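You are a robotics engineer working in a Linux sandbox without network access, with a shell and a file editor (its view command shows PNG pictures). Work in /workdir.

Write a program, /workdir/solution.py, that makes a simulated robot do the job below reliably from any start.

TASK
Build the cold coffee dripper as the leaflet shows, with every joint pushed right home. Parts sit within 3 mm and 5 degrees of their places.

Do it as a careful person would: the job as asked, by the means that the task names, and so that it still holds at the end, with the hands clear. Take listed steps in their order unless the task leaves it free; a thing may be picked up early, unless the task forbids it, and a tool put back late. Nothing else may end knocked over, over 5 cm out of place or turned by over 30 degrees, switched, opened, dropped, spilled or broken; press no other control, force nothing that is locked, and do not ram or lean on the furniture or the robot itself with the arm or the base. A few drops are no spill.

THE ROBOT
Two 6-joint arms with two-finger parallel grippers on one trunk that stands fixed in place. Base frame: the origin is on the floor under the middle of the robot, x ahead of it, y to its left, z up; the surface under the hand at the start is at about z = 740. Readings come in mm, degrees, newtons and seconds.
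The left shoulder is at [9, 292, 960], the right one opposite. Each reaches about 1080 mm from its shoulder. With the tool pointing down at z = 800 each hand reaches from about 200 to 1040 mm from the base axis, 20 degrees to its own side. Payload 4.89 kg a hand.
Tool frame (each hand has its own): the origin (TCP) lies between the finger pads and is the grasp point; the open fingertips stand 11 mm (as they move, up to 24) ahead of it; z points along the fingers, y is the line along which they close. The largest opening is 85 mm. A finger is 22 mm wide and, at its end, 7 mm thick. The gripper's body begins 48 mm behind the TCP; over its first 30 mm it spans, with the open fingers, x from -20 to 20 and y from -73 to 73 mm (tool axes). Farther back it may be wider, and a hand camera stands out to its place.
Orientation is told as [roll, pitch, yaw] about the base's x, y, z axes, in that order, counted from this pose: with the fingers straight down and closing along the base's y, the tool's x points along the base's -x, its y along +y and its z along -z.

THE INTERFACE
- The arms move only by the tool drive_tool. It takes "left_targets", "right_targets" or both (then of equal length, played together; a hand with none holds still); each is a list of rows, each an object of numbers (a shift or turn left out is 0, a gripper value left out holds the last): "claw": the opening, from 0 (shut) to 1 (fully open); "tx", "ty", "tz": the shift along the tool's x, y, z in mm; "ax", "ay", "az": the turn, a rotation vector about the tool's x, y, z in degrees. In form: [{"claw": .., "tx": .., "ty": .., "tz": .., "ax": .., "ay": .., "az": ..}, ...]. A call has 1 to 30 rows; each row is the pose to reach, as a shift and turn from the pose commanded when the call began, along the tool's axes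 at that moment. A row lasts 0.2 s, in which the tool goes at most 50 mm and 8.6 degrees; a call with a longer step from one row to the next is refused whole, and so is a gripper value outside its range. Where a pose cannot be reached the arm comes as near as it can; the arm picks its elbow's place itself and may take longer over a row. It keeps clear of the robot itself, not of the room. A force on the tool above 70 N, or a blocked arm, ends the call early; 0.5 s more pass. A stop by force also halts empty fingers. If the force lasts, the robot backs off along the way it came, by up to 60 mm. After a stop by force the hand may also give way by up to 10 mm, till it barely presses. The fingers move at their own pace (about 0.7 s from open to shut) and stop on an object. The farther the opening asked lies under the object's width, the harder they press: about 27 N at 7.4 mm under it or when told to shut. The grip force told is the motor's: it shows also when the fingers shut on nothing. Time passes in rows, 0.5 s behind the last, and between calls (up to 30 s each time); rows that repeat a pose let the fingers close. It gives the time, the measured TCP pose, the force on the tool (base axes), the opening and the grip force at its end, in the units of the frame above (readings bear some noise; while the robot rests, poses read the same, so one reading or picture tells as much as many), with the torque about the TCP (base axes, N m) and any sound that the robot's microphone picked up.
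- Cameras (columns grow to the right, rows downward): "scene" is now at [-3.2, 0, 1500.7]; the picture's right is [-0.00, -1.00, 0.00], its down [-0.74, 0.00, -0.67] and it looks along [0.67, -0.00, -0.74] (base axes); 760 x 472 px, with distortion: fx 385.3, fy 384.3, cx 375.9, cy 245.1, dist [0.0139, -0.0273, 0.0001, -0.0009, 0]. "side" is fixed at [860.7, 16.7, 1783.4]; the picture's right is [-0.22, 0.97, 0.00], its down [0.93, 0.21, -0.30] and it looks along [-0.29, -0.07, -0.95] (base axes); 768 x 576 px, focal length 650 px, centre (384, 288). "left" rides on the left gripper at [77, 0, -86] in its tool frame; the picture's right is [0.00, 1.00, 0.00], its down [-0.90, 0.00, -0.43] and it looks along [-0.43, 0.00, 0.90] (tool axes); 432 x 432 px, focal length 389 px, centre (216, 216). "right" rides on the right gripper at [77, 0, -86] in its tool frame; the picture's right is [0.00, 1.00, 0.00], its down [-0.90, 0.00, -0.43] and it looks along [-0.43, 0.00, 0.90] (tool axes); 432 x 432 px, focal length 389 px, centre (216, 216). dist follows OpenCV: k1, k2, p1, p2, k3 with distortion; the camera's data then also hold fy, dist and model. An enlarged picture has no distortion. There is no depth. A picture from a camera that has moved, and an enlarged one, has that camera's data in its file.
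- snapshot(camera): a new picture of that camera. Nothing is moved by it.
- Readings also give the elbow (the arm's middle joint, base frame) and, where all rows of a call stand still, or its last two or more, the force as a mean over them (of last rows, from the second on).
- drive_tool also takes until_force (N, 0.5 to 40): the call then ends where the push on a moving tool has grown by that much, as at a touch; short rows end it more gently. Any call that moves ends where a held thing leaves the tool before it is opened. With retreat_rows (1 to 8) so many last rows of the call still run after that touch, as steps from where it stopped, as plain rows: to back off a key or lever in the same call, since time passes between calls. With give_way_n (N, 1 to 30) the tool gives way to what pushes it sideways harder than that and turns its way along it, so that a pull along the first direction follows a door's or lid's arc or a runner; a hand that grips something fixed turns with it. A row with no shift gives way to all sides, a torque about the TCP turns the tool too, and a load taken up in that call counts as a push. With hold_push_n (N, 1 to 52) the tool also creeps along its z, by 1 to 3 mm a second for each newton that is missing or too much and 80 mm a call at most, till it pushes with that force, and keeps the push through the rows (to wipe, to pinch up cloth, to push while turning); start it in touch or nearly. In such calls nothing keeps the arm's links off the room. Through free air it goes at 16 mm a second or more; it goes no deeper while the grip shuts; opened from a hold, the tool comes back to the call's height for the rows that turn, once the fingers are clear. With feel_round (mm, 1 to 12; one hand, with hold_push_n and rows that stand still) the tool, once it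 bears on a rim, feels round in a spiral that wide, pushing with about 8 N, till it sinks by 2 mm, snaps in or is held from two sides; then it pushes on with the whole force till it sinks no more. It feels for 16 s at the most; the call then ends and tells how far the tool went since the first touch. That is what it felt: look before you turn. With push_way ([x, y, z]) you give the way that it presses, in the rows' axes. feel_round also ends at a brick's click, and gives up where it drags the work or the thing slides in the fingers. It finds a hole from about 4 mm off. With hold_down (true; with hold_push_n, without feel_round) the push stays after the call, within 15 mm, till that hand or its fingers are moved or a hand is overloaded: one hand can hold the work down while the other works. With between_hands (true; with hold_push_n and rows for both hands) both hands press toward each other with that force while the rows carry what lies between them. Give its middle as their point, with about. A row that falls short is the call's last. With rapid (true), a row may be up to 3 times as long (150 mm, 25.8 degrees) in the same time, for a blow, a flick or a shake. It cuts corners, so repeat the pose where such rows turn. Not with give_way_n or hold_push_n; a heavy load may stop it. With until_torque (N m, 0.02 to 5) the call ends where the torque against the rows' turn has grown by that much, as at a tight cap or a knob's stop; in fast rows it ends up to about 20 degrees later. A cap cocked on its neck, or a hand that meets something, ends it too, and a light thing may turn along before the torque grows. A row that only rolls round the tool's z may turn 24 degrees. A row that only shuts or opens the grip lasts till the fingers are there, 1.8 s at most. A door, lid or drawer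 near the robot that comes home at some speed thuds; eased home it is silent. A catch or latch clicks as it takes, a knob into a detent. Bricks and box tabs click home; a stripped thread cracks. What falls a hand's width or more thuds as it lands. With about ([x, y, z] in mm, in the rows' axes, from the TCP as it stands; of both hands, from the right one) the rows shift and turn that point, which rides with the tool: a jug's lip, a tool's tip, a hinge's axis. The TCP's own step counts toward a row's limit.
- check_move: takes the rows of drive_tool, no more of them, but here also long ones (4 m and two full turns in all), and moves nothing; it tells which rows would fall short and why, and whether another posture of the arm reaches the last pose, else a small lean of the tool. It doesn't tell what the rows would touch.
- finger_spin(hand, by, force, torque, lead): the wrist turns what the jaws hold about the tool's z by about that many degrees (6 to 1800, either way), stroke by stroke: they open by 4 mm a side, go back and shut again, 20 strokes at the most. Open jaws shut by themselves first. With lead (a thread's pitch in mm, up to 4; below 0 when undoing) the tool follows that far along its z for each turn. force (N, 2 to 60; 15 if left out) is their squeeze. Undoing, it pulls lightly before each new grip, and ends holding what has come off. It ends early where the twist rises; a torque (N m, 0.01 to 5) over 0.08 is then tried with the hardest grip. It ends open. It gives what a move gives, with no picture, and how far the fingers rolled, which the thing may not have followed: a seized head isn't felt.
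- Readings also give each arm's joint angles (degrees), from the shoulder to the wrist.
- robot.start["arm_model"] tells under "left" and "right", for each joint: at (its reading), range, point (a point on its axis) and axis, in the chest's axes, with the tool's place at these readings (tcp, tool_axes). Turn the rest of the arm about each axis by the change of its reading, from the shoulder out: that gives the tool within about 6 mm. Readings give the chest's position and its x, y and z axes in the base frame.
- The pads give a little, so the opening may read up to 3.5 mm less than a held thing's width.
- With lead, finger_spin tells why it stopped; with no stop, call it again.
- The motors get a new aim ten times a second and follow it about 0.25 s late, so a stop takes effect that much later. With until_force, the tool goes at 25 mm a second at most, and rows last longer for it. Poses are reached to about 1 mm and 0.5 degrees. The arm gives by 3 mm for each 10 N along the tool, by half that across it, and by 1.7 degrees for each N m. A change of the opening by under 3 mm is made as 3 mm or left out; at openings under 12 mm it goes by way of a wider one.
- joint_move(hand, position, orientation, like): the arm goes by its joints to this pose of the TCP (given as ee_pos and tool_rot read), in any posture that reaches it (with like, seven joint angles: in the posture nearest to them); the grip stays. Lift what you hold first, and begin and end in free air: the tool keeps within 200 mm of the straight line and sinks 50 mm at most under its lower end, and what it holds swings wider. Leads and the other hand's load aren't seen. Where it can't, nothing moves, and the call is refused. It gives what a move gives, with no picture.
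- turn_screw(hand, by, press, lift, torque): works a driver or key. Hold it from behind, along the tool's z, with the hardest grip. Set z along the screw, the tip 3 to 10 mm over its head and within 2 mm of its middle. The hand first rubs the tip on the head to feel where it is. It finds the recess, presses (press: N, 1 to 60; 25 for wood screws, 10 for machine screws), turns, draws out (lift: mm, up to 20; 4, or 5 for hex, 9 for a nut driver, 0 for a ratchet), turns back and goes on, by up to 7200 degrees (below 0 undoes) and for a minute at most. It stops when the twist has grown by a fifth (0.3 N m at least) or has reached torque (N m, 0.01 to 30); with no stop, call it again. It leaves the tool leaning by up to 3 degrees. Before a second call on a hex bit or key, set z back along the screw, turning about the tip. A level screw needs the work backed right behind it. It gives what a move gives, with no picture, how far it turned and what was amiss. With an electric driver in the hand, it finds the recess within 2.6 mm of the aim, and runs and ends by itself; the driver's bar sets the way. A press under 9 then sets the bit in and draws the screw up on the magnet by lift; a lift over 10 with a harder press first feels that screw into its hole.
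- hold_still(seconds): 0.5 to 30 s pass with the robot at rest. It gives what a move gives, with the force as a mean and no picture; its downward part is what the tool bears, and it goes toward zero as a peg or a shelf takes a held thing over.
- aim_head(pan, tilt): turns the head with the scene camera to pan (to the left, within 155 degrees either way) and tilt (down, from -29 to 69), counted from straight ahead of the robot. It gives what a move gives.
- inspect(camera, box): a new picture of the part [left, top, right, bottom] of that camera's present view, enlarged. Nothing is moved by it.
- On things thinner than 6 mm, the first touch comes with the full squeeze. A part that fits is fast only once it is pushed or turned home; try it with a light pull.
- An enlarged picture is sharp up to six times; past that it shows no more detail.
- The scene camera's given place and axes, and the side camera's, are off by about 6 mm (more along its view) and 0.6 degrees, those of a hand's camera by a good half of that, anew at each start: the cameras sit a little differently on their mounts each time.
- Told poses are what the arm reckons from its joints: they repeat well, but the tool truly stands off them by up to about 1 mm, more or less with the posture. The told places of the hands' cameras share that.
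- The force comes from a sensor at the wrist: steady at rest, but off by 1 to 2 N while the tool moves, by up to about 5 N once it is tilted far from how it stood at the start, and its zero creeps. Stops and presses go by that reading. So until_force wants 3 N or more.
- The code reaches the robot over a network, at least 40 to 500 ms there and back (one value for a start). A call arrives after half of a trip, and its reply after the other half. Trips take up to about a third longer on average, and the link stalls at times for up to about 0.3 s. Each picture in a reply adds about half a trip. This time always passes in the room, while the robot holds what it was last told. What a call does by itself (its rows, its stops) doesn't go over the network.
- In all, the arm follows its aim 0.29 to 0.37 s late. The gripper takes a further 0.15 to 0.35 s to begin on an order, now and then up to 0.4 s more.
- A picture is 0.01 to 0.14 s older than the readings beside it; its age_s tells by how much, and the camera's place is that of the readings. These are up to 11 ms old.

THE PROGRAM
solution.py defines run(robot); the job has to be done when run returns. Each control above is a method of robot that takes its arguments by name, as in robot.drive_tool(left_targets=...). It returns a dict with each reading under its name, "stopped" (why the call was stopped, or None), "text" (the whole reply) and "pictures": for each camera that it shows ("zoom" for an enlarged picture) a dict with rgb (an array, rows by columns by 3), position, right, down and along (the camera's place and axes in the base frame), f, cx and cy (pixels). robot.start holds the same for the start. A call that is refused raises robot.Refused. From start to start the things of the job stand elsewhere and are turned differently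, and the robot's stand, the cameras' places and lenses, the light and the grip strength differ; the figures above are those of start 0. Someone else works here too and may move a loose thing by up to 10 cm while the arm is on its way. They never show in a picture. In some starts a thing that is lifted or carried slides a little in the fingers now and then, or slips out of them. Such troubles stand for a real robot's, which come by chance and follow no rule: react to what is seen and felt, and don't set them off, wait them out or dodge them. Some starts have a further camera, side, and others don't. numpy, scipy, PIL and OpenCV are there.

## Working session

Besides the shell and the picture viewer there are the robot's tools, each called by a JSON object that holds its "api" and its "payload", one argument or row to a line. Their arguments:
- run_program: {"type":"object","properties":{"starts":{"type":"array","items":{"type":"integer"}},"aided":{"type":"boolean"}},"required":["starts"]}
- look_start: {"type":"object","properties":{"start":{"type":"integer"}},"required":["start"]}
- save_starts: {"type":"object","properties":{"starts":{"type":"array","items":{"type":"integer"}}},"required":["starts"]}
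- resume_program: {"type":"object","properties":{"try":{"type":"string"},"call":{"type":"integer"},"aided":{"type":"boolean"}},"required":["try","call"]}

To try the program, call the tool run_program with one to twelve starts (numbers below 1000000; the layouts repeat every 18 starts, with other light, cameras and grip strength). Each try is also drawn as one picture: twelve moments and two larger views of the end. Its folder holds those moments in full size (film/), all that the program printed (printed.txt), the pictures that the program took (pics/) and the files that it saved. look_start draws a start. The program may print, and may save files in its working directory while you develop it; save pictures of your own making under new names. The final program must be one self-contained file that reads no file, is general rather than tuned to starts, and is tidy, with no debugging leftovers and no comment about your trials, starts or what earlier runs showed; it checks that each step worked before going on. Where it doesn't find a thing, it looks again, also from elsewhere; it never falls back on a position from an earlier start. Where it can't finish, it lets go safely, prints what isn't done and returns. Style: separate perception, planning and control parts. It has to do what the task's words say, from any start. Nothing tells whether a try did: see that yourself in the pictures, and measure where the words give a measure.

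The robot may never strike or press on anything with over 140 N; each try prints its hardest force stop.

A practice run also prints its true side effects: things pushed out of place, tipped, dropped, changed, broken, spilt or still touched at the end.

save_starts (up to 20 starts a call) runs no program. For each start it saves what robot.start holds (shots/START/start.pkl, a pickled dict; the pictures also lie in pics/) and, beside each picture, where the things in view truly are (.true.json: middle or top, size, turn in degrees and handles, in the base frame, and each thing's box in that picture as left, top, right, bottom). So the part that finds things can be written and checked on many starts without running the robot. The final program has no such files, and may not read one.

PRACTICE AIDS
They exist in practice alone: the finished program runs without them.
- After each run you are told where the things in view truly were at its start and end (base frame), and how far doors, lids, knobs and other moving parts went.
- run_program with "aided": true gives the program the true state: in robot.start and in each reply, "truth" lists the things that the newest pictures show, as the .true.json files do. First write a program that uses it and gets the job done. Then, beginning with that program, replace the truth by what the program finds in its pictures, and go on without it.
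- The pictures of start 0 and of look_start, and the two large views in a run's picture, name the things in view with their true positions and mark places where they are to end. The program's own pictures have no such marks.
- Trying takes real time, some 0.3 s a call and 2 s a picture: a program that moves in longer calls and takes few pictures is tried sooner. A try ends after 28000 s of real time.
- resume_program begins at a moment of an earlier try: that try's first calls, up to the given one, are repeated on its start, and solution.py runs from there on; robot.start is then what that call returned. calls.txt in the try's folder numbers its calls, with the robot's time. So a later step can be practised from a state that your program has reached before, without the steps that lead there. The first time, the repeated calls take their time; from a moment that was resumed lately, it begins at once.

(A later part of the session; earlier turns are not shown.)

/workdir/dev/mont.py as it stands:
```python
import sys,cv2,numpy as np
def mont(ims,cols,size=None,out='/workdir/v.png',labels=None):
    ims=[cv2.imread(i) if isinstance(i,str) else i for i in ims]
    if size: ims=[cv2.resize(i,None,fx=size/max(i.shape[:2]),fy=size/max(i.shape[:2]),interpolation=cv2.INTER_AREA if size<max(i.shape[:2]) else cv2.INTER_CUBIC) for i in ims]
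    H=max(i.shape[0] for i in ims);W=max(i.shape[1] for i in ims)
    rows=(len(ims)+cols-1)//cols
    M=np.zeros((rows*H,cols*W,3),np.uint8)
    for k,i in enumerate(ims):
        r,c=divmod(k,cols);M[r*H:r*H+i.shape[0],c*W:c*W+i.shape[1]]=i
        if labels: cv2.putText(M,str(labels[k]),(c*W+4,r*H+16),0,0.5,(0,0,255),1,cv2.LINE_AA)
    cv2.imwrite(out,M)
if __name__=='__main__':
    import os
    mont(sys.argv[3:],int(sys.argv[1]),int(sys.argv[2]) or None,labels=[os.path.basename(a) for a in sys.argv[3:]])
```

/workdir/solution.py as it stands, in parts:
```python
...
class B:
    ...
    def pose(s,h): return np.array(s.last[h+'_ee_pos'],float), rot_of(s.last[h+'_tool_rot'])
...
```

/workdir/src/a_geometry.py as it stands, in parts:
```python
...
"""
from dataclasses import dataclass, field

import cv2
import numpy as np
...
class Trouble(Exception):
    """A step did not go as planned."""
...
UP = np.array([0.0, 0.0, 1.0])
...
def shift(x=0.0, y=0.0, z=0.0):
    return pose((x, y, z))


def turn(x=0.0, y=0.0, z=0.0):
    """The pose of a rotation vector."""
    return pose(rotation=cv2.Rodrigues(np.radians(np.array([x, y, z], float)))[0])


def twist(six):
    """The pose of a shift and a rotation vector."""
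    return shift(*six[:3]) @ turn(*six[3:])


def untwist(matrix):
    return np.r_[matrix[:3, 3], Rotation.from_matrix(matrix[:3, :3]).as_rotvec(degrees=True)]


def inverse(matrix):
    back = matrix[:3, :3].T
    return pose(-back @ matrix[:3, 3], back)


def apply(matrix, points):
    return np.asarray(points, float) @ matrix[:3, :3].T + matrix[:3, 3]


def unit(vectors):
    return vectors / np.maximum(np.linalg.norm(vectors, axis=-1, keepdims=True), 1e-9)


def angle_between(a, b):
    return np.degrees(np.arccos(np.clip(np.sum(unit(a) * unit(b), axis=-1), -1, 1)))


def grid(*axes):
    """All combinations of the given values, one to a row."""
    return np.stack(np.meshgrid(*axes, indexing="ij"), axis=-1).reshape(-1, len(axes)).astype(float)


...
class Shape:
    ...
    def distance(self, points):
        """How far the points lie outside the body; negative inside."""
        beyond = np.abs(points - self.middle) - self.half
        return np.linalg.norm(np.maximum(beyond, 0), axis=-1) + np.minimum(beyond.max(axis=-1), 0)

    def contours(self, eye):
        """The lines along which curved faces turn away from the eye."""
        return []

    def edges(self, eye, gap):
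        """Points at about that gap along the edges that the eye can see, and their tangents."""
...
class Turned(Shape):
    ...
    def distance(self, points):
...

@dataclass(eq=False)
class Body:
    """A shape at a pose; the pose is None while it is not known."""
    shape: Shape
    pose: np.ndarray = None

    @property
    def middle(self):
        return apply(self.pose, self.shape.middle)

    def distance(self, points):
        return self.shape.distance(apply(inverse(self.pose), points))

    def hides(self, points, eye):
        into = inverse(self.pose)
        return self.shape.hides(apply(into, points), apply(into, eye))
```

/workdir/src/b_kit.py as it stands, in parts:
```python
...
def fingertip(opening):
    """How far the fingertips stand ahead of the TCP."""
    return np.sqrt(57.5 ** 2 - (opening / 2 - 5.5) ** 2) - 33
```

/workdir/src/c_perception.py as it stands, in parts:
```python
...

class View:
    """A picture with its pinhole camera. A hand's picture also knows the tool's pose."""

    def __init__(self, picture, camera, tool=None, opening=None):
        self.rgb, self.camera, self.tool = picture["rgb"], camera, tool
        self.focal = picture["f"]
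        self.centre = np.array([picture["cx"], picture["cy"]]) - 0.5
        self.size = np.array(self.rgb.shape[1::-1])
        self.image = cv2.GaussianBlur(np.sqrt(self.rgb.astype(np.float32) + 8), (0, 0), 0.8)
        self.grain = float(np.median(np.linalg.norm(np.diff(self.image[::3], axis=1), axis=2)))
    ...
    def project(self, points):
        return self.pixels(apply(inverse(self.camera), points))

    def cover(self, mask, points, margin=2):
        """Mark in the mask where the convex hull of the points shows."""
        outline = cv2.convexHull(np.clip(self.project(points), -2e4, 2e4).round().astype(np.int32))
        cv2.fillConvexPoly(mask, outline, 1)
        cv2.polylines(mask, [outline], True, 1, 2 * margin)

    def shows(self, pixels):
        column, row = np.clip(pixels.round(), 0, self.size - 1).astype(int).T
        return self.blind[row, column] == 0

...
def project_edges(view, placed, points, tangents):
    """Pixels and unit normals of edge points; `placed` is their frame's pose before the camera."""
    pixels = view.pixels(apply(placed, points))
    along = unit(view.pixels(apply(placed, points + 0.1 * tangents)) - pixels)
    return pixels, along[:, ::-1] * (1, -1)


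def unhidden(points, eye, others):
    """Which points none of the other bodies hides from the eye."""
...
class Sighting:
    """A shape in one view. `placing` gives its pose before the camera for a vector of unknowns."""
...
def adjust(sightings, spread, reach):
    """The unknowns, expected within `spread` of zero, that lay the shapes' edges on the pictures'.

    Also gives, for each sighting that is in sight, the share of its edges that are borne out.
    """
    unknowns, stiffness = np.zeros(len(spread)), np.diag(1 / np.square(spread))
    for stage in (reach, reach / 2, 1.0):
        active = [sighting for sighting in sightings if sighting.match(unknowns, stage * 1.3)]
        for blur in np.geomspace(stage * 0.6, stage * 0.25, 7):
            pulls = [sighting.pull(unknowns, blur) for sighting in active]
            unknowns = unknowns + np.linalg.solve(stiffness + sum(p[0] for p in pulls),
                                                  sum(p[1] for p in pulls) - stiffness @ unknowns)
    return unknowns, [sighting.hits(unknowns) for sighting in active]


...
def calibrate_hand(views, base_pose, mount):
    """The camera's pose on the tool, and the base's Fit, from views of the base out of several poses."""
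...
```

View /workdir/v2.png

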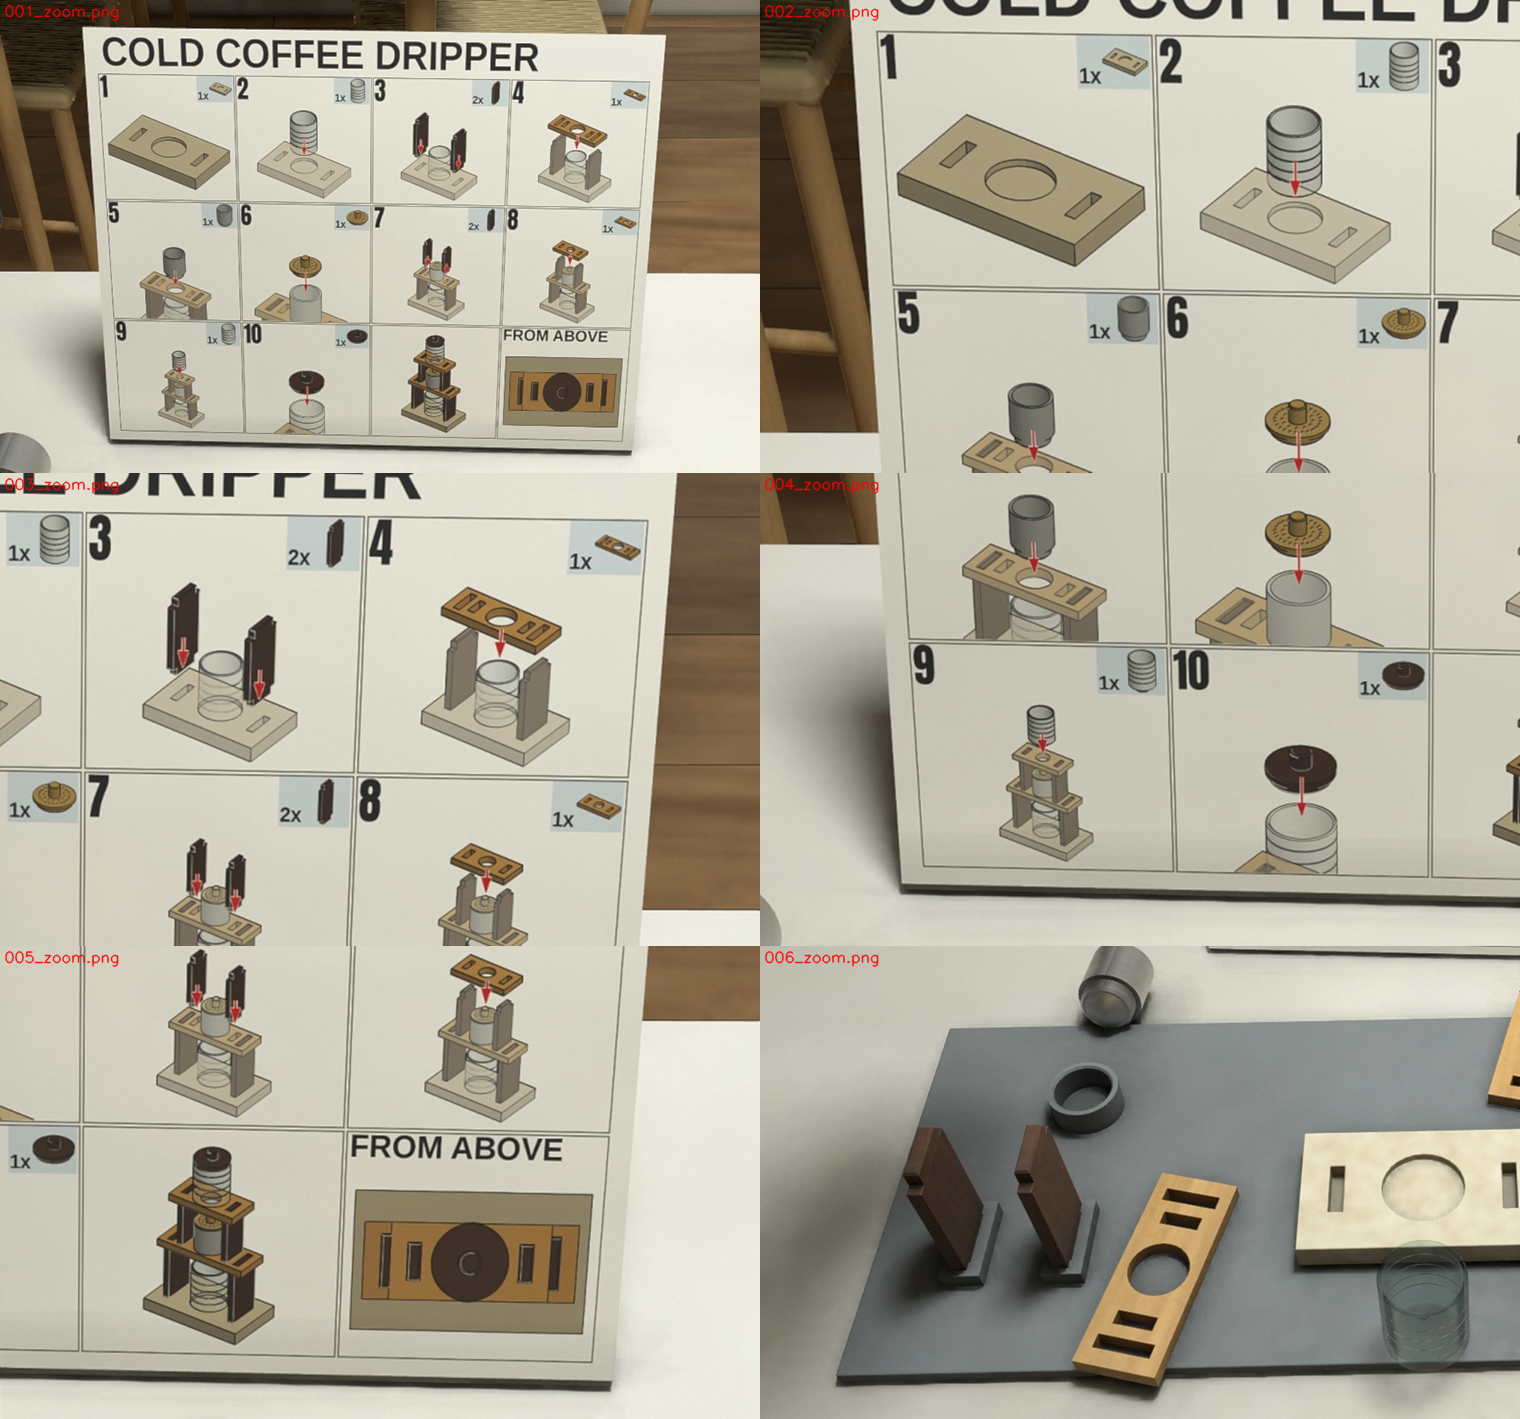

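```bash
cd /workdir && cat > dev/build.py <<'E'
"""python3 dev/build.py [hook]  -> solution.py"""
import sys,glob
src=''.join(open(f).read() for f in sorted(glob.glob('/workdir/src/*.py')))
open('/workdir/dev/sol.py','w').write(src)
for h in sys.argv[1:]:
    src+='\n\n'+open('/workdir/dev/hook_%s.py'%h).read()
if '--no' not in sys.argv: open('/workdir/solution.py','w').write(src)
E
cat > dev/lib.py <<'E'
import glob,sys,pickle,time,json,os
sys.path.insert(0,'/workdir/dev')
exec(''.join(open(f).read() for f in sorted(glob.glob('/workdir/src/*.py'))))
from mont import mont
np.set_printoptions(precision=2,suppress=True,linewidth=180)
def draw(view,bodies,others=(),colour=(0,255,0),img=None):
    img=np.ascontiguousarray(view.rgb[...,::-1]).copy() if img is None else img
    for b in bodies:
        p,_=b.shape.edges(apply(inverse(b.pose),view.eye),2.5 if b.shape.radius<150 else 10)
        w=apply(b.pose,p); w=w[unhidden(w,view.eye,[o for o in others if o is not b])]
        w=w[apply(inverse(view.camera),w)[:,2]>10]
        for c,r in np.clip(view.project(w),-1e4,1e4): cv2.circle(img,(int(round(c*8)),int(round(r*8))),5,colour,-1,cv2.LINE_AA,3)
    return img
E
cat > dev/t10.py <<'E'
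exec(open('/workdir/dev/lib.py').read())
print(HAND_CAMERA)
def tool(st,h): return pose(st[h+'_ee_pos'],Rotation.from_euler('xyz',st[h+'_tool_rot'],degrees=True).as_matrix())@POINTING_DOWN
L=pickle.load(open('runs/004_start0/log.pkl','rb'))
M={}
def V(e): 
    T=tool(e['state'],e['cam']); return View(e['pic'],T@M.get(e['cam'],HAND_CAMERA),T,e['state'][e['cam']+'_width'])
for h in('left','right'):
    vs=[V(e) for e in L if e['tag']=='base' and e['cam']==h]
    t=time.time(); m=HAND_CAMERA; b=shift(645,-47,750)@turn(z=1)
    for k in range(3):
        m,f=calibrate_hand(vs,b,m); b=f.pose
        print(h,untwist(inverse(HAND_CAMERA)@m),untwist(b),f.support,f.weakest,time.time()-t)
    M[h]=m
ims=[]
for tag,sh,g in [('wide plank',WIDE_PLANK,(773,33,750,0,0,-2)),('narrow plank',NARROW_PLANK,(801,-168,750,0,0,-36)),('tall upright',TALL_UPRIGHT,(610,203,751,0,0,1)),('short upright',SHORT_UPRIGHT,(619,-297,751,0,0,1)),('filter cup',CUP,(735,330,750,0,0,0)),('coffee beaker',BEAKER,(528,95,750,0,0,0)),('drip tank',TANK,(804,-290,750,0,0,0)),('drip spreader',SPREADER,(692,-327,750,0,0,0)),('drip tank lid',LID,(523,-167,750,0,0,0))]:
    vs=[V(e) for e in L if e['tag']==tag]
    for sel,err in (([0,1,2,3],(0,0,0,0,0,0)),([2,3],(2,-2,1,2,0,2)),([1,2],(-2,2,-1,0,3,-2))):
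        t=time.time(); f=fit(sh,twist(g)@twist(err),[vs[i] for i in sel],(5,5,5,5,5,5))
        print(tag,untwist(f.pose),round(f.support,2),round(f.weakest,2),round(time.time()-t,2))
    ims+=[draw(vs[i],[Body(sh,f.pose)]) for i in(1,2)]
mont(ims,5,380)
for k in range(18):
    s=pickle.load(open(f'shots/{k}/start.pkl','rb')); print(k,s['chest position'],s['arm_model']['left']['point'][0],s['left_ee_pos'],s['left_tool_rot'],s['right_ee_pos'],s['right_tool_rot'],s['head pan, tilt'],s['left_width'])
E
python3 dev/t10.py
```

```text
[[  0.    -0.9   -0.43  77.  ]
 [  1.     0.     0.     0.  ]
 [  0.    -0.43   0.9  -86.  ]
 [  0.     0.     0.     1.  ]]
left [ 4.92  4.82  0.89  0.04 -0.16 -0.08] [644.26 -46.96 749.2    0.     0.     0.81] 0.9649266004562378 0.8530702 0.09402966499328613
left [ 4.94  4.83  0.88  0.04 -0.16 -0.09] [644.26 -46.96 749.2    0.     0.     0.82] 0.9646546840667725 0.8530702 0.18077468872070312
left [ 4.94  4.83  0.88  0.04 -0.16 -0.09] [644.26 -46.96 749.2    0.     0.     0.82] 0.9646546840667725 0.8530702 0.2818796634674072
right [ 1.42 -0.05 -2.79  0.24 -0.17  0.56] [644.89 -46.72 748.22   0.     0.     0.22] 0.896304190158844 0.8222698 0.12004780769348145
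right [ 2.1  -0.12 -2.46  0.26 -0.38  1.  ] [644.9  -46.75 747.85   0.     0.    -0.27] 0.8973677158355713 0.8222698 0.24024224281311035
right [ 2.66 -0.18 -2.32  0.26 -0.54  1.35] [644.91 -46.77 747.7    0.     0.    -0.65] 0.8986971378326416 0.8222698 0.36375904083251953
wide plank [772.85  32.41 749.84   0.     0.22  -2.1 ] 0.96 0.85 0.05
wide plank [772.94  32.38 749.76   0.01   0.19  -2.12] 0.92 0.85 0.03
wide plank [772.95  32.35 749.75  -0.03   0.18  -2.15] 0.99 0.99 0.03
narrow plank [ 801.22 -167.32  747.97   -0.16    0.21  -38.1 ] 1.0 1.0 0.02
narrow plank [ 801.22 -167.32  747.97   -0.16    0.21  -38.1 ] 1.0 1.0 0.02
narrow plank [ 801.59 -166.72  747.14    0.29    0.6   -38.04] 1.0 1.0 0.01
tall upright [609.29 202.83 752.05   0.11   0.12   0.8 ] 0.94 0.88 0.04
tall upright [609.   203.87 745.54   3.59   1.4    2.15] 0.5 0.32 0.02
tall upright [609.25 202.73 752.27   0.02   0.05   0.82] 0.93 0.89 0.02
short upright [ 619.37 -297.44  750.69   -0.34   -0.2    -0.93] 0.74 0.51 0.03
short upright [ 618.91 -296.09  750.91    4.81    2.01    1.99] 0.37 0.34 0.02
short upright [ 618.78 -296.36  751.75    0.87    0.23   -0.28] 0.83 0.76 0.02
filter cup [734.81 329.7  750.1   -0.07  -0.22   0.01] 0.97 0.92 0.04
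filter cup [734.05 331.51 748.3    4.29   1.79   2.04] 0.56 0.4 0.02
filter cup [734.86 329.62 750.1   -0.19  -0.27  -1.97] 0.96 0.93 0.02
coffee beaker [527.93  94.92 749.54  -0.14  -0.24  -0.1 ] 0.82 0.74 0.09
coffee beaker [528.04  94.76 749.41  -0.19  -0.27   1.96] 0.88 0.85 0.04
coffee beaker [528.31  94.88 749.54  -0.26  -0.49  -2.02] 0.82 0.79 0.04
drip tank [ 804.12 -289.5   749.07    0.21   -0.08    0.01] 0.66 0.43 0.07
drip tank [ 803.85 -289.15  749.31    1.03    0.26    2.04] 0.72 0.64 0.03
drip tank [ 804.38 -289.23  749.07    0.8    -0.08   -1.98] 0.83 0.82 0.03
drip spreader [ 691.62 -326.74  749.57    0.08    0.33    0.02] 0.97 0.94 0.03
drip spreader [ 691.7  -326.84  749.65   -0.05    0.83    2.02] 0.97 0.95 0.01
drip spreader [ 692.13 -326.57  749.11    0.31    0.37   -2.  ] 0.97 0.95 0.01
drip tank lid [ 522.95 -166.55  748.94    0.35    0.54    0.01] 0.88 0.49 0.03
drip tank lid [ 523.07 -166.55  748.45    0.01    0.41    2.01] 0.97 0.95 0.01
drip tank lid [ 523.15 -166.58  748.87    0.44    0.53   -2.  ] 0.96 0.95 0.02
0 [0.0, 0.1, 960.2] [60.0, 420.0, 0.0] [554.4, 80.4, 1008.0] [0.0, 0.0, 0.0] [596.4, -399.4, 1034.6] [0.0, 0.0, -0.1] [0.0, 47.9] 85.1
1 [0.0, -0.0, 960.0] [60.0, 420.0, 0.0] [559.3, 251.4, 996.5] [-0.1, 0.1, 0.1] [542.3, -144.3, 1015.1] [0.0, -0.1, -0.1] [12.7, 52.1] 85.2
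2 [-0.0, 0.0, 959.8] [60.0, 420.0, 0.0] [550.5, 107.7, 1005.5] [0.0, -0.1, -0.1] [612.1, -386.0, 1098.2] [-0.1, 0.0, 0.0] [-5.9, 55.0] 85.1
3 [0.0, 0.1, 960.1] [60.0, 420.0, 0.0] [525.0, 196.8, 1082.9] [0.0, 0.0, 0.0] [606.0, -263.3, 1047.5] [0.0, 0.0, 0.0] [4.6, 50.8] 85.3
4 [-0.0, 0.0, 960.1] [60.0, 420.0, 0.0] [647.5, 304.1, 1014.3] [0.0, 0.0, 0.0] [598.1, -337.1, 1066.4] [0.0, 0.0, -0.1] [0.9, 52.2] 85.2
5 [0.0, -0.0, 959.9] [60.0, 420.0, 0.0] [649.4, 246.9, 1029.4] [0.0, 0.0, 0.0] [574.3, -266.6, 1021.9] [0.0, 0.0, 0.0] [3.1, 45.8] 85.0
6 [0.0, 0.1, 960.1] [60.0, 420.0, 0.0] [560.6, -5.8, 1058.6] [0.0, -0.1, 0.0] [627.4, -509.5, 999.9] [0.0, 0.0, 0.0] [-5.0, 54.4] 85.1
7 [0.1, 0.1, 959.9] [60.0, 420.0, 0.0] [536.7, 162.1, 1101.6] [0.0, -0.1, 0.0] [522.6, -419.5, 1012.1] [-0.1, 0.1, 0.0] [4.0, 48.7] 85.1
8 [-0.0, -0.1, 960.1] [60.0, 420.0, 0.0] [626.0, 278.8, 1010.4] [-0.1, 0.0, -0.1] [529.1, -185.2, 1028.2] [0.0, 0.0, 0.0] [6.1, 50.9] 85.1
9 [0.1, -0.0, 960.0] [60.0, 420.0, 0.0] [588.6, 262.9, 1045.8] [0.0, 0.0, 0.0] [630.6, -273.4, 1058.8] [0.1, -0.1, -0.1] [7.7, 49.8] 85.2
10 [-0.0, 0.1, 960.1] [60.0, 420.0, 0.0] [540.0, 149.0, 1006.5] [0.0, -0.1, -0.2] [621.4, -306.4, 1027.0] [0.0, 0.0, -0.1] [2.7, 46.5] 85.3
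11 [0.1, -0.1, 959.9] [60.0, 420.0, 0.0] [608.8, 153.3, 1082.2] [0.0, 0.0, 0.0] [593.2, -339.7, 1012.6] [0.0, 0.0, 0.0] [0.3, 50.4] 85.1
12 [-0.2, -0.2, 960.0] [60.0, 420.0, 0.0] [653.0, 141.6, 1038.7] [0.0, 0.0, 0.0] [574.6, -352.7, 1041.1] [0.0, 0.0, 0.0] [1.5, 51.1] 85.1
13 [0.1, -0.0, 960.1] [60.0, 420.0, 0.0] [605.5, 206.7, 1067.6] [0.0, 0.0, -0.1] [656.9, -271.1, 1026.7] [0.0, 0.0, -0.1] [7.4, 50.9] 85.2
14 [0.1, 0.2, 959.9] [60.0, 420.0, 0.0] [527.4, 188.7, 1105.6] [-0.2, -0.1, -0.1] [556.6, -216.5, 1029.2] [0.0, 0.0, 0.0] [6.7, 51.4] 85.2
15 [0.0, -0.0, 960.0] [60.0, 420.0, 0.0] [549.1, 115.3, 1060.1] [-0.1, -0.1, 0.1] [513.3, -357.3, 1048.2] [0.0, 0.0, 0.0] [-7.8, 53.6] 85.1
16 [0.0, -0.1, 960.1] [60.0, 420.0, 0.0] [628.1, 247.2, 1005.3] [0.0, 0.0, 0.0] [667.9, -410.8, 1025.7] [0.0, 0.0, 0.0] [11.8, 55.5] 85.2
17 [-0.1, 0.1, 960.1] [60.0, 420.0, 0.0] [699.9, 341.1, 1026.9] [0.0, 0.0, -0.1] [519.9, -208.8, 1010.9] [0.1, 0.2, 0.1] [-0.8, 54.1] 85.2
```

```bash
cd /workdir && python3 - <<'E'
s=open('src/c_perception.py').read()
i=s.index('@dataclass\nclass Fit:')
s=s[:i]+'''@dataclass
class Fit:
    """A measured pose, the move from the guess to it, and the share of edges that are borne out."""
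    pose: np.ndarray
    move: np.ndarray
    support: float


def support_of(hits):
    return float(sum(h.sum() for h in hits) / (sum(len(h) for h in hits) + 10))


def fit(bodies, views, spread, others=(), reach=3.0, frame=None):
    """Refine the first body's pose; the rest move along with it.

    They may shift and turn by about `spread` in `frame`, else about the first one's middle.
    """
    frame = shift(*bodies[0].middle) if frame is None else frame

    def placing(view, body):
        outer, inner = inverse(view.camera) @ frame, inverse(frame) @ body.pose
        return lambda unknowns: outer @ twist(unknowns) @ inner

    sightings = [Sighting(body.shape, view, placing(view, body), [o for o in (*others, *bodies) if o is not body])
                 for view in views for body in bodies]
    unknowns, hits = adjust(sightings, spread, reach)
    move = frame @ twist(unknowns) @ inverse(frame)
    return Fit(move @ bodies[0].pose, move, support_of(hits))


def calibrate_hand(views, base_pose, mount):
    """The camera's pose on the tool, and the base's Fit, from views of the base out of several poses."""
    def placing(view):
        outer = inverse(view.tool) @ base_pose
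        return lambda x: inverse(mount @ twist(x[4:])) @ outer @ twist([*x[:3], 0, 0, x[3]])

    sightings = [Sighting(BASE, view, placing(view)) for view in views]
    unknowns, hits = adjust(sightings, (10, 10, 3, 2, 5, 5, 5, 0.5, 0.5, 0.5), reach=6.0)
    measured = base_pose @ twist([*unknowns[:3], 0, 0, unknowns[3]])
    return mount @ twist(unknowns[4:]), Fit(measured, measured @ inverse(base_pose), support_of(hits))


class EdgeMap:
    """For each pixel and direction, whether a view shows an edge near it that no known body explains."""

    def __init__(self, view, tolerance, known):
        self.view = view
        covered = view.blind.copy()
        for body in known:
            view.cover_body(covered, body)
        radius = max(1, round(tolerance))
        disc = cv2.getStructuringElement(cv2.MORPH_ELLIPSE, (2 * radius + 1,) * 2)
        self.open = 1 - covered
        near = np.array([cv2.GaussianBlur(cv2.dilate(layer * self.open, disc), (0, 0), radius / 2)
                         for layer in view.edge_layers])
        self.near = (near - 0.4 * np.roll(near, DIRECTIONS // 2, axis=0)) * self.open

    def cells(self, points):
        """The (rows, columns) at which points in the camera's frame show."""
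        column, row = np.moveaxis(np.clip(self.view.pixels(points) + 0.5, 0, self.view.size - 1).astype(int), -1, 0)
        return row, column

    def clutter(self, places, radius):
        """The mean edge strength within radius (px) of each place, and how much of that is in sight."""
        cells, box = self.cells(apply(inverse(self.view.camera), places)), (2 * round(radius) + 1,) * 2
        return [cv2.blur(layer, box, borderType=cv2.BORDER_CONSTANT)[cells]
                for layer in (self.near.max(axis=0), self.open.astype(np.float32))]

    def score(self, shape, start, shifts):
        """For each shift of the start pose, the edges' summed strength and how many are in sight."""
        into = inverse(self.view.camera)
        placed = into @ shift(*shifts.mean(axis=0)) @ start
        points, tangents = shape.edges(inverse(placed)[:3, 3], 6 if shape.radius < 150 else 20)
        normals = project_edges(self.view, placed, points, tangents)[1]
        layers = np.round(np.arctan2(normals[:, 1], normals[:, 0]) / np.pi * DIRECTIONS).astype(int) % DIRECTIONS
        row, column = self.cells(apply(into @ start, points).astype(np.float32)
                                 + (shifts @ into[:3, :3].T).astype(np.float32)[:, None])
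        return self.near[layers, row, column].sum(axis=1), self.open[row, column].sum(axis=1)


def edge_maps(views, near, tolerance, known=()):
    """The views' EdgeMaps with a tolerance in mm, as it shows at the point `near`."""
    return [EdgeMap(view, tolerance * view.scale_at(near), known) for view in views]


def likely_poses(shape, trials, maps, count, apart):
    """The poses that match best and differ by `apart` (mm). A trial is a pose and shifts of it."""
    matches = []
    for start, shifts in trials:
        sums = [edge_map.score(shape, start, shifts) for edge_map in maps
                if edge_map.view.frames(apply(start, shape.middle) + shifts).any()]
        if sums:
            strength, in_sight = np.sum(sums, axis=0)
            scores = strength / (in_sight + 25)
            matches += [(scores[i], shift(*shifts[i]) @ start) for i in np.argsort(-scores)[:3]]
    chosen = []
    for _, match in sorted(matches, key=lambda scored: -scored[0]):
        if all(shape.difference(match, other) > apart for other in chosen):
            chosen.append(match)
            if len(chosen) == count:
                break
    return chosen


def best_fit(shape, guesses, views, spread, others=(), frame=None):
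    fits = [fit([Body(shape, guess)], views, spread, others, frame=frame) for guess in guesses]
    return max(fits, key=lambda found: found.support, default=Fit(None, None, 0.0))
'''
s=s.replace('''class View:
    """A picture with''','''DIRECTIONS = 8


class View:
    """A picture with''')
s=s.replace('''    def shows(self, pixels):''','''    def cover_body(self, mask, body):
        """Mark in the mask where the body shows; of the board, only its edges."""
        lines = body.shape.lines if body.shape is BOARD else [body.shape.hull]
        for points in (apply(body.pose, line) for line in lines):
            if apply(inverse(self.camera), points)[:, 2].min() > 20:
                self.cover(mask, points, margin=round(1 + 1.5 * self.scale_at(points.mean(axis=0))))

    def scale_at(self, point):
        """Pixels to the mm."""
        return self.focal / max(apply(inverse(self.camera), point)[2], 100)

    def frames(self, points):
        """Which points lie within the picture's frame."""
        pixels = self.project(points)
        return ((pixels > 0) & (pixels < self.size)).all(axis=-1)

    @cached_property
    def edge_layers(self):
        """For each direction across an edge, how clearly each pixel shows one, from 0 to 1."""
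        rows, columns = np.mgrid[-5:6, -5:6]
        slopes, rises = [], []
        for angle in np.arange(DIRECTIONS) * np.pi / DIRECTIONS:
            across = columns * np.cos(angle) + rows * np.sin(angle)
            along = rows * np.cos(angle) - columns * np.sin(angle)
            kernel = across * np.exp(-0.5 * (across / 0.7) ** 2 - 0.5 * (along / 2.2) ** 2)
            slope = np.linalg.norm(cv2.filter2D(self.image, -1, kernel / np.sum(kernel * across)), axis=2)
            slopes.append(slope)
            rises.append(slope - cv2.erode(slope, ((np.abs(along) < 0.6) & (np.abs(across) < 3.6)).astype(np.uint8)))
        slopes, rises = np.array(slopes), np.maximum(np.array(rises) - (self.grain + 0.015), 0)
        return (slopes > 0.85 * slopes.max(axis=0)) * rises / (rises + 0.05 + self.grain)

    def shows(self, pixels):''')
s=s.replace('''    Also gives, for each sighting that is in sight, the share of its edges that are borne out.''','''    Also gives the hits of each sighting that is in sight.''')
open('src/c_perception.py','w').write(s)

s=open('src/a_geometry.py').read()
s=s.replace('from dataclasses import dataclass, field\n','from dataclasses import dataclass\nfrom functools import cached_property\n')
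s=s.replace('''    def contours(self, eye):
        """The lines along''','''    def difference(self, a, b):
        """How far (mm) the body's outline at one pose lies from that at another."""
        between = inverse(a) @ b
        turned = np.arccos(min(np.abs(np.diag(between)[:3]).min(), 1))
        return np.linalg.norm(apply(between, self.middle) - self.middle) + turned * self.radius

    def contours(self, eye):
        """The lines along''')
s=s.replace('''    def contours(self, eye):
        lines, bearing''','''    def difference(self, a, b):
        return np.linalg.norm(apply(a, self.middle) - apply(b, self.middle)) + (
            np.radians(angle_between(a[:3, 2], b[:3, 2])) * self.radius)

    def contours(self, eye):
        lines, bearing''')
open('src/a_geometry.py','w').write(s)
E
cat > src/e_planning.py <<'E'


# ======================================================================================
# Planning
# ======================================================================================

@dataclass
class Posture:
    """How an arm stands at a stack of tool poses. Strain is 0 at ease and 1 at a joint's limit."""
    strain: np.ndarray
    roll: np.ndarray
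    links: np.ndarray


class Arm:
    """The kinematics of one arm, with the elbow up."""

    UPPER, FORE, OFFSET, WRIST, TOOL = 425.0, 392.0, 134.0, 100.0, 242.0
    LINK_RADII = np.array([48, 48, 50, 48, 46, 46, 50])

    def __init__(self, side, start):
        chest = pose(start["chest position"], np.array(start["chest axes"]).T)
        self.foot = apply(chest, start["arm_model"][side]["point"][0])
        self.sign = 1 if side == "left" else -1
        self.rest = shift(*self.foot + (360, self.sign * 180, 120)) @ turn(z=self.sign * 30) @ POINTING_DOWN

    def _frame(self, places, axes):
        """The wrist's centre, the way ahead of the arm, its left, and the wrist's middle axis."""
        centre = places - self.TOOL * axes
        x, y = (centre - self.foot)[:, :2].T
        heading = np.arctan2(y, x) + self.sign * np.arcsin(np.minimum(self.OFFSET / np.hypot(x, y), 1))
        ahead = np.c_[np.cos(heading), np.sin(heading), np.zeros_like(heading)]
        left = np.cross(UP, ahead)
        return centre, ahead, left, unit(np.cross(axes, left))

    def posture(self, tools):
        tools = np.reshape(tools, (-1, 4, 4))
        axes = tools[:, :3, 2]
        centre, ahead, left, middle = self._frame(tools[:, :3, 3], axes)
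        knee = centre - self.WRIST * middle
        wrist = knee + self.sign * self.OFFSET * left
        out, up = np.sum((wrist - self.foot) * ahead, axis=1), wrist[:, 2] - self.foot[2]
        span = np.hypot(out, up)
        bend = np.arccos(np.clip((span ** 2 - self.UPPER ** 2 - self.FORE ** 2) / (2 * self.UPPER * self.FORE), -1, 1))
        lift = np.arctan2(up, out) + np.arctan2(self.FORE * np.sin(bend), self.UPPER + self.FORE * np.cos(bend))
        elbow = self.foot + self.UPPER * (np.cos(lift)[:, None] * ahead + np.sin(lift)[:, None] * UP)
        roll = np.degrees(np.arctan2(-np.sum(middle * tools[:, :3, 1], axis=1),
                                     -np.sum(middle * tools[:, :3, 0], axis=1)))
        strain = np.max([np.zeros_like(span), (span - 730) / 80, (330 - span) / 120, (np.abs(roll) - 130) / 40,
                         (np.abs(angle_between(axes, left) - 90) - 35) / 30], axis=0)
        forearm = [wrist + share * (elbow - wrist) for share in (0, 0.2, 0.4, 0.6, 0.8)]
        return Posture(strain, roll, np.stack([centre, knee, *forearm], axis=1))

    def line(self, start, goal, step, step_angle):
        """Poses on the straight way to the goal; the wrist rolls the way round that it can."""
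        rolls = self.posture([start, goal]).roll
        tilt = angle_between(start[:3, 2], goal[:3, 2])
        count = max(1, int(np.ceil(np.linalg.norm(goal[:3, 3] - start[:3, 3]) / step)))
        count = max(count, int(np.ceil(np.hypot(tilt, rolls[1] - rolls[0]) / step_angle)))
        while True:
            share = np.linspace(0, 1, count + 1)[:, None]
            places = start[:3, 3] + share * (goal[:3, 3] - start[:3, 3])
            axes = unit(start[:3, 2] + share * (goal[:3, 2] - start[:3, 2]))
            middle, roll = self._frame(places, axes)[3], np.radians(rolls[0] + share * (rolls[1] - rolls[0]))
            x = -np.cos(roll) * middle - np.sin(roll) * np.cross(middle, axes)
            poses = np.tile(np.eye(4), (count + 1, 1, 1))
            poses[:, :3] = np.stack([x, np.cross(axes, x), axes, places], axis=2)
            turns = Rotation.from_matrix(poses[:, :3, :3])
            if np.degrees((turns[:-1].inv() * turns[1:]).magnitude().max()) <= step_angle or count > 400:
                return poses[1:]
            count += 1 + count // 5


def gripper_spheres(opening):
    """Rows of (x, y, z, radius) in the tool's frame that enclose the gripper and its camera."""
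    inner, tip = opening / 2, fingertip(opening)
    finger = np.vstack([grid((-10, 0, 10), (inner + 1, inner + 6), (tip - 1,), (1,)),
                        grid((-7.5, 0, 7.5), (inner + 3.5,), tip - np.array([6, 14, 22, 30]), (3.5,)),
                        grid((0,), (inner + 9,), tip - np.array([14, 24, 34]), (9,)),
                        grid((-8, 8), (inner + 17,), (tip - 48,), (13,)),
                        grid((0,), (15, 35, 54), (-68,), (20,))])
    body = [(0, 0, -92, 42), (0, 0, -135, 42), (0, 0, -185, 44), (82, 0, -97, 30), (50, 0, -105, 25)]
    return np.vstack([finger, finger * (1, -1, 1, 1), body])


def load_spheres(shape, grip):
    """The same for a held part, whose pose in the tool's frame is `grip`."""
    points = apply(grip, shape.hull)
    return np.c_[points, np.zeros(len(points))]


def clearance(arm, tools, spheres, bodies):
    """For each tool pose, how far the hand's spheres and the arm's links stay from the bodies."""
    tools = np.reshape(tools, (-1, 4, 4))
    centres = np.einsum("nij,kj->nki", tools[:, :3, :3], spheres[:, :3]) + tools[:, None, :3, 3]
    centres = np.concatenate([centres, arm.posture(tools).links], axis=1)
    radii = np.broadcast_to(np.r_[spheres[:, 3], arm.LINK_RADII], centres.shape[:2])
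    gaps = np.full(radii.shape, 50.0)
    for body in bodies:
        near = np.linalg.norm(centres - body.middle, axis=-1) - radii - body.shape.radius < 50
        gaps[near] = np.minimum(gaps[near], body.distance(centres[near]) - radii[near])
    return gaps.min(axis=1)


def plan_route(arm, start, goal, spheres, bodies, margin=22.0):
    """Poses that lead to the goal: straight if that is clear, else over the things in the way."""
    margin = min(margin, clearance(arm, [start, goal], spheres, bodies).min() - 2)
    limit = max(1.0, arm.posture([start, goal]).strain.max() + 0.02)

    def lifted(tool, height, draw_in):
        inward = draw_in * unit((arm.foot - tool[:3, 3]) * (1, 1, 0))
        return shift(*inward[:2], max(height - tool[2, 3], 0)) @ tool

    lowest = min(start[2, 3], goal[2, 3])
    routes = [[goal]] + [[lifted(start, height, draw_in), lifted(goal, height, draw_in), goal]
                         for draw_in in (0, 60, 150) for height in np.arange(lowest + 30, 1300, 30)]
    for route in routes:
        poses = np.vstack([arm.line(a, b, 12, 6) for a, b in zip([start] + route, route)])
        if arm.posture(poses).strain.max() < limit and clearance(arm, poses, spheres, bodies).min() >= margin:
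            return route
    raise Trouble("there is no clear way for the hand")


def aiming(target, distance, yaw, lean):
    """The tool's pose that has the target in the middle of its camera's picture, at that distance."""
    attitude = turn(z=yaw) @ POINTING_DOWN @ turn(y=lean)
    return shift(*target - apply(attitude @ HAND_CAMERA, (0, 0, distance))) @ attitude


def plan_viewpoints(arm, start, points, distance, bodies, blockers, count=2, slant=28, used=()):
    """Tool poses from which the camera sees the points out of differing ways, at about that slant."""
    target = (points.min(axis=0) + points.max(axis=0)) / 2
    options = grid(distance * np.array([1, 1.2, 1.5]), np.arange(-180, 180, 20), (-25, -10, 5, 22))
    tools = np.array([aiming(target, *option) for option in options])
    posture = arm.posture(tools)
    gaps = clearance(arm, tools, gripper_spheres(FULL_OPENING), bodies)
    usable = (posture.strain < 0.9) & (gaps > 25)
    if not usable.any():
        raise Trouble("the camera cannot be brought there")
    tools, roll = tools[usable], posture.roll[usable]
    eyes = (tools @ HAND_CAMERA)[:, :3, 3]
    sample = points[::max(1, len(points) // 30)]
    hidden = np.array([1 - unhidden(sample, eye, blockers).mean() for eye in eyes])
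    cost = (8 * hidden + posture.strain[usable] + 3 * options[usable, 0] / distance
            + np.abs(angle_between(eyes - target, UP) - slant) / 25)
    chosen, last = [], arm.posture(start).roll[0]
    for eye in used:
        cost += np.maximum(30 - angle_between(eyes - target, eye - target), 0) / 15
    for _ in range(count):
        best = np.argmin(cost + np.abs(roll - last) / 150)
        cost += np.maximum(40 - angle_between(eyes - target, eyes[best] - target), 0) / 8
        last = roll[best]
        chosen.append(tools[best])
    return chosen
E
cat > src/f_control.py <<'E'


# ======================================================================================
# Control
# ======================================================================================

class Link:
    """The robot with its latest readings."""

    def __init__(self, robot):
        self.robot, self.state = robot, dict(robot.start)

    def call(self, control, **arguments):
        try:
            reply = getattr(self.robot, control)(**arguments)
        except self.robot.Refused as refusal:
            raise Trouble(f"the robot refused {control}: {refusal}") from refusal
        self.state.update(reply)
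        return reply

    def enlargement(self, camera, pixels, size, smallest):
        """An enlarged picture that takes in the given pixels of a camera's whole view."""
        low, high = np.clip(pixels.min(axis=0), 0, size), np.clip(pixels.max(axis=0), 0, size)
        span = size * np.clip(((high - low) / size).max(), smallest, 1)
        corner = np.clip((low + high - span) / 2, 0, size - span)
        box = [round(edge) for edge in (*corner, *corner + span)]
        return self.call("inspect", camera=camera, box=box)["pictures"]["zoom"]


def camera_pose(picture):
    axes = np.array([picture["right"], picture["down"], picture["along"]]).T
    return pose(picture["position"], Rotation.from_matrix(axes).as_matrix())


class Head:
    """The scene camera, with a correction of its told pose."""

    def __init__(self, link):
        self.link, self.correction = link, np.eye(4)
        self.whole = None

    def face(self, pan, tilt):
        self.link.call("aim_head", pan=pan, tilt=tilt)
        picture = self.link.call("snapshot", camera="scene")["pictures"]["scene"]
        self.whole = View(picture, camera_pose(picture))

    def look(self, points):
        picture = self.link.enlargement("scene", self.whole.project(points), self.whole.size, 1 / 6)
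        return View(picture, self.correction @ camera_pose(picture))


class Hand:
    """One arm with its gripper and camera."""

    ROW_KEYS = ("tx", "ty", "tz", "ax", "ay", "az")
    ROWS_IN_A_CALL = 22

    def __init__(self, link, side):
        self.link, self.side = link, side
        self.arm = Arm(side, link.state)
        self.mount = HAND_CAMERA
        self.aim = self.pose
        self.lens = link.state["pictures"][side]
        self.load = None

    def reading(self, name):
        return self.link.state[f"{self.side}_{name}"]

    @property
    def pose(self):
        turned = Rotation.from_euler("xyz", self.reading("tool_rot"), degrees=True)
        return pose(self.reading("ee_pos"), turned.as_matrix()) @ POINTING_DOWN

    @property
    def opening(self):
        return float(np.clip(self.reading("width"), 0, FULL_OPENING))

    @property
    def force(self):
        return np.array(self.reading("contact_force"))

    @property
    def spheres(self):
        own = gripper_spheres(self.opening)
        return own if self.load is None else np.vstack([own, load_spheres(*self.load)])

    def look(self, points=None):
        """A picture, enlarged round the points if any are given."""
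        tool = self.pose
        camera = tool @ self.mount
        if points is None:
            picture = self.link.call("snapshot", camera=self.side)["pictures"][self.side]
        else:
            whole = View(self.lens, camera)
            picture = self.link.enlargement(self.side, whole.project(points), whole.size, 1 / 3)
        return View(picture, camera, tool, self.opening)

    def drive(self, poses, **options):
        """Send the poses as rows; gives the reason if the call was stopped."""
        back = inverse(self.aim)
        rows = [dict(zip(self.ROW_KEYS, map(float, untwist(back @ target)))) for target in poses]
        stopped = self.link.call("drive_tool", **{f"{self.side}_targets": rows}, **options)["stopped"]
        lag = untwist(inverse(poses[-1]) @ self.pose)
        strayed = stopped or "hold_push_n" in options or np.abs(lag).max() > 4
        self.aim = self.pose if strayed else poses[-1] @ twist(0.25 * lag)
        return stopped

    def move(self, *goals, step=40.0, **options):
        """Go through the goals in straight lines; gives the reason if the move was stopped."""
        poses = [p for a, b in zip([self.aim, *goals], goals) for p in self.arm.line(a, b, step, 7)]
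        poses.append(goals[-1])
        for first in range(0, len(poses), self.ROWS_IN_A_CALL):
            stopped = self.drive(poses[first:first + self.ROWS_IN_A_CALL], **options)
            if stopped:
                return stopped
        return None

    def travel(self, goal, bodies):
        """Go to the goal, clear of the bodies."""
        stopped = self.move(*plan_route(self.arm, self.aim, goal, self.spheres, bodies))
        if stopped or np.abs(untwist(inverse(goal) @ self.pose)).max() > 5:
            raise Trouble(f"the {self.side} hand did not arrive ({stopped})")

    def set_opening(self, opening):
        self.link.call("drive_tool", **{f"{self.side}_targets": [{"claw": opening / FULL_OPENING}]})
E
cat > dev/t11.py <<'E'
exec(open('/workdir/dev/lib.py').read())
def tool(st,h): return pose(st[h+'_ee_pos'],Rotation.from_euler('xyz',st[h+'_tool_rot'],degrees=True).as_matrix())@POINTING_DOWN
s=pickle.load(open('shots/0/start.pkl','rb'))
for f in ('runs/004_start0/log.pkl','runs/005_start0/log.pkl'):
  L=pickle.load(open(f,'rb'))
  for e in L[::4]:
    for h in (e['cam'],):
        a=Arm(h,s); st=e['state']; T=tool(st,h); p=a.posture(T)
        w=p.links[0,2]; el=w+(p.links[0,6]-w)/0.8
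        print(h,p.strain,p.roll,st[h+'_joint angles'],el-st[h+'_elbow'],np.abs(a.line(a.rest,T,40,7)[-1]-T).max().round(6))
E
python3 dev/t11.py
```

```text
left [0.] [28.54] [28.5, 37.5, 0.0, 70.8, 108.3, 90.0, 28.5] [3.2  6.51 0.54] 0.0
left [0.] [-92.21] [27.8, 38.2, 0.0, 69.7, 107.9, 90.1, -92.2] [3.38 6.9  0.6 ] 0.0
left [0.] [28.11] [27.9, 41.6, 0.0, 71.0, 112.4, 89.6, 28.1] [ 3.71  5.95 -0.34] 0.0
left [0.11] [69.3] [19.3, 46.9, 0.0, 50.4, 97.3, 89.7, 69.3] [1.78 6.45 0.8 ] 0.0
left [0.] [58.81] [9.1, 13.8, 0.0, 94.3, 108.1, 90.4, 58.7] [ 0.95  7.05 -0.06] 0.0
left [0.] [46.61] [-3.3, 26.6, 0.0, 80.3, 106.8, 90.4, 46.6] [-0.14  7.02  0.23] 0.0
left [0.] [71.75] [21.7, 12.1, 0.0, 99.6, 111.7, 90.0, 71.7] [3.18 6.91 0.56] 0.0
left [0.] [-30.76] [-30.4, 11.9, 0.0, 114.8, 126.8, 90.3, -30.8] [-2.96  6.64 -0.04] 0.0
right [0.] [99.51] [20.9, 31.1, 0.0, 81.4, 112.4, 90.0, -99.5] [ 1.77 -6.63  0.16] 0.0
right [1.13] [175.21] [22.0, 31.0, 0.0, 81.6, 112.8, 90.7, -175.2] [ 2.62 -6.82  0.24] 0.0
right [1.14] [175.47] [22.7, 31.3, 0.0, 81.2, 112.7, 91.8, -175.4] [ 2.42 -6.57  0.33] 0.0
right [0.28] [1.95] [-1.9, -8.5, 0.0, 137.7, 159.1, 89.1, -2.0] [ 0.2  -6.86  0.6 ] 0.0
right [0.] [0.46] [-0.5, 16.7, 0.0, 111.5, 158.1, 89.5, -0.4] [-0.42 -7.03  0.04] 0.0
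right [0.] [5.08] [-6.1, 5.6, 0.0, 131.8, 167.1, 86.7, -5.1] [-0.72 -7.26  0.28] 0.0
right [0.5] [-21.21] [24.3, -5.3, 0.0, 141.6, 164.0, 102.1, 21.3] [ 2.63 -5.83  0.53] 0.0
right [0.] [36.2] [-36.2, 14.2, 0.0, 111.8, 126.1, 89.9, -36.2] [-3.9  -5.46  0.22] 0.0
left [0.] [19.68] [18.7, 14.8, 0.0, 96.9, 111.7, 90.0, 19.6] [ 1.99  6.32 -0.01] 0.0
left [0.] [-70.29] [18.6, 12.7, 0.0, 91.9, 104.6, 90.0, -70.3] [ 2.68  6.34 -0.23] 0.0
right [0.] [-17.45] [18.6, 15.4, 0.0, 98.2, 113.8, 89.9, 17.4] [ 2.11 -6.9  -0.16] 0.0
right [0.] [72.18] [18.6, 13.3, 0.0, 93.2, 106.4, 90.0, -72.2] [ 2.41 -6.8  -0.21] 0.0
```

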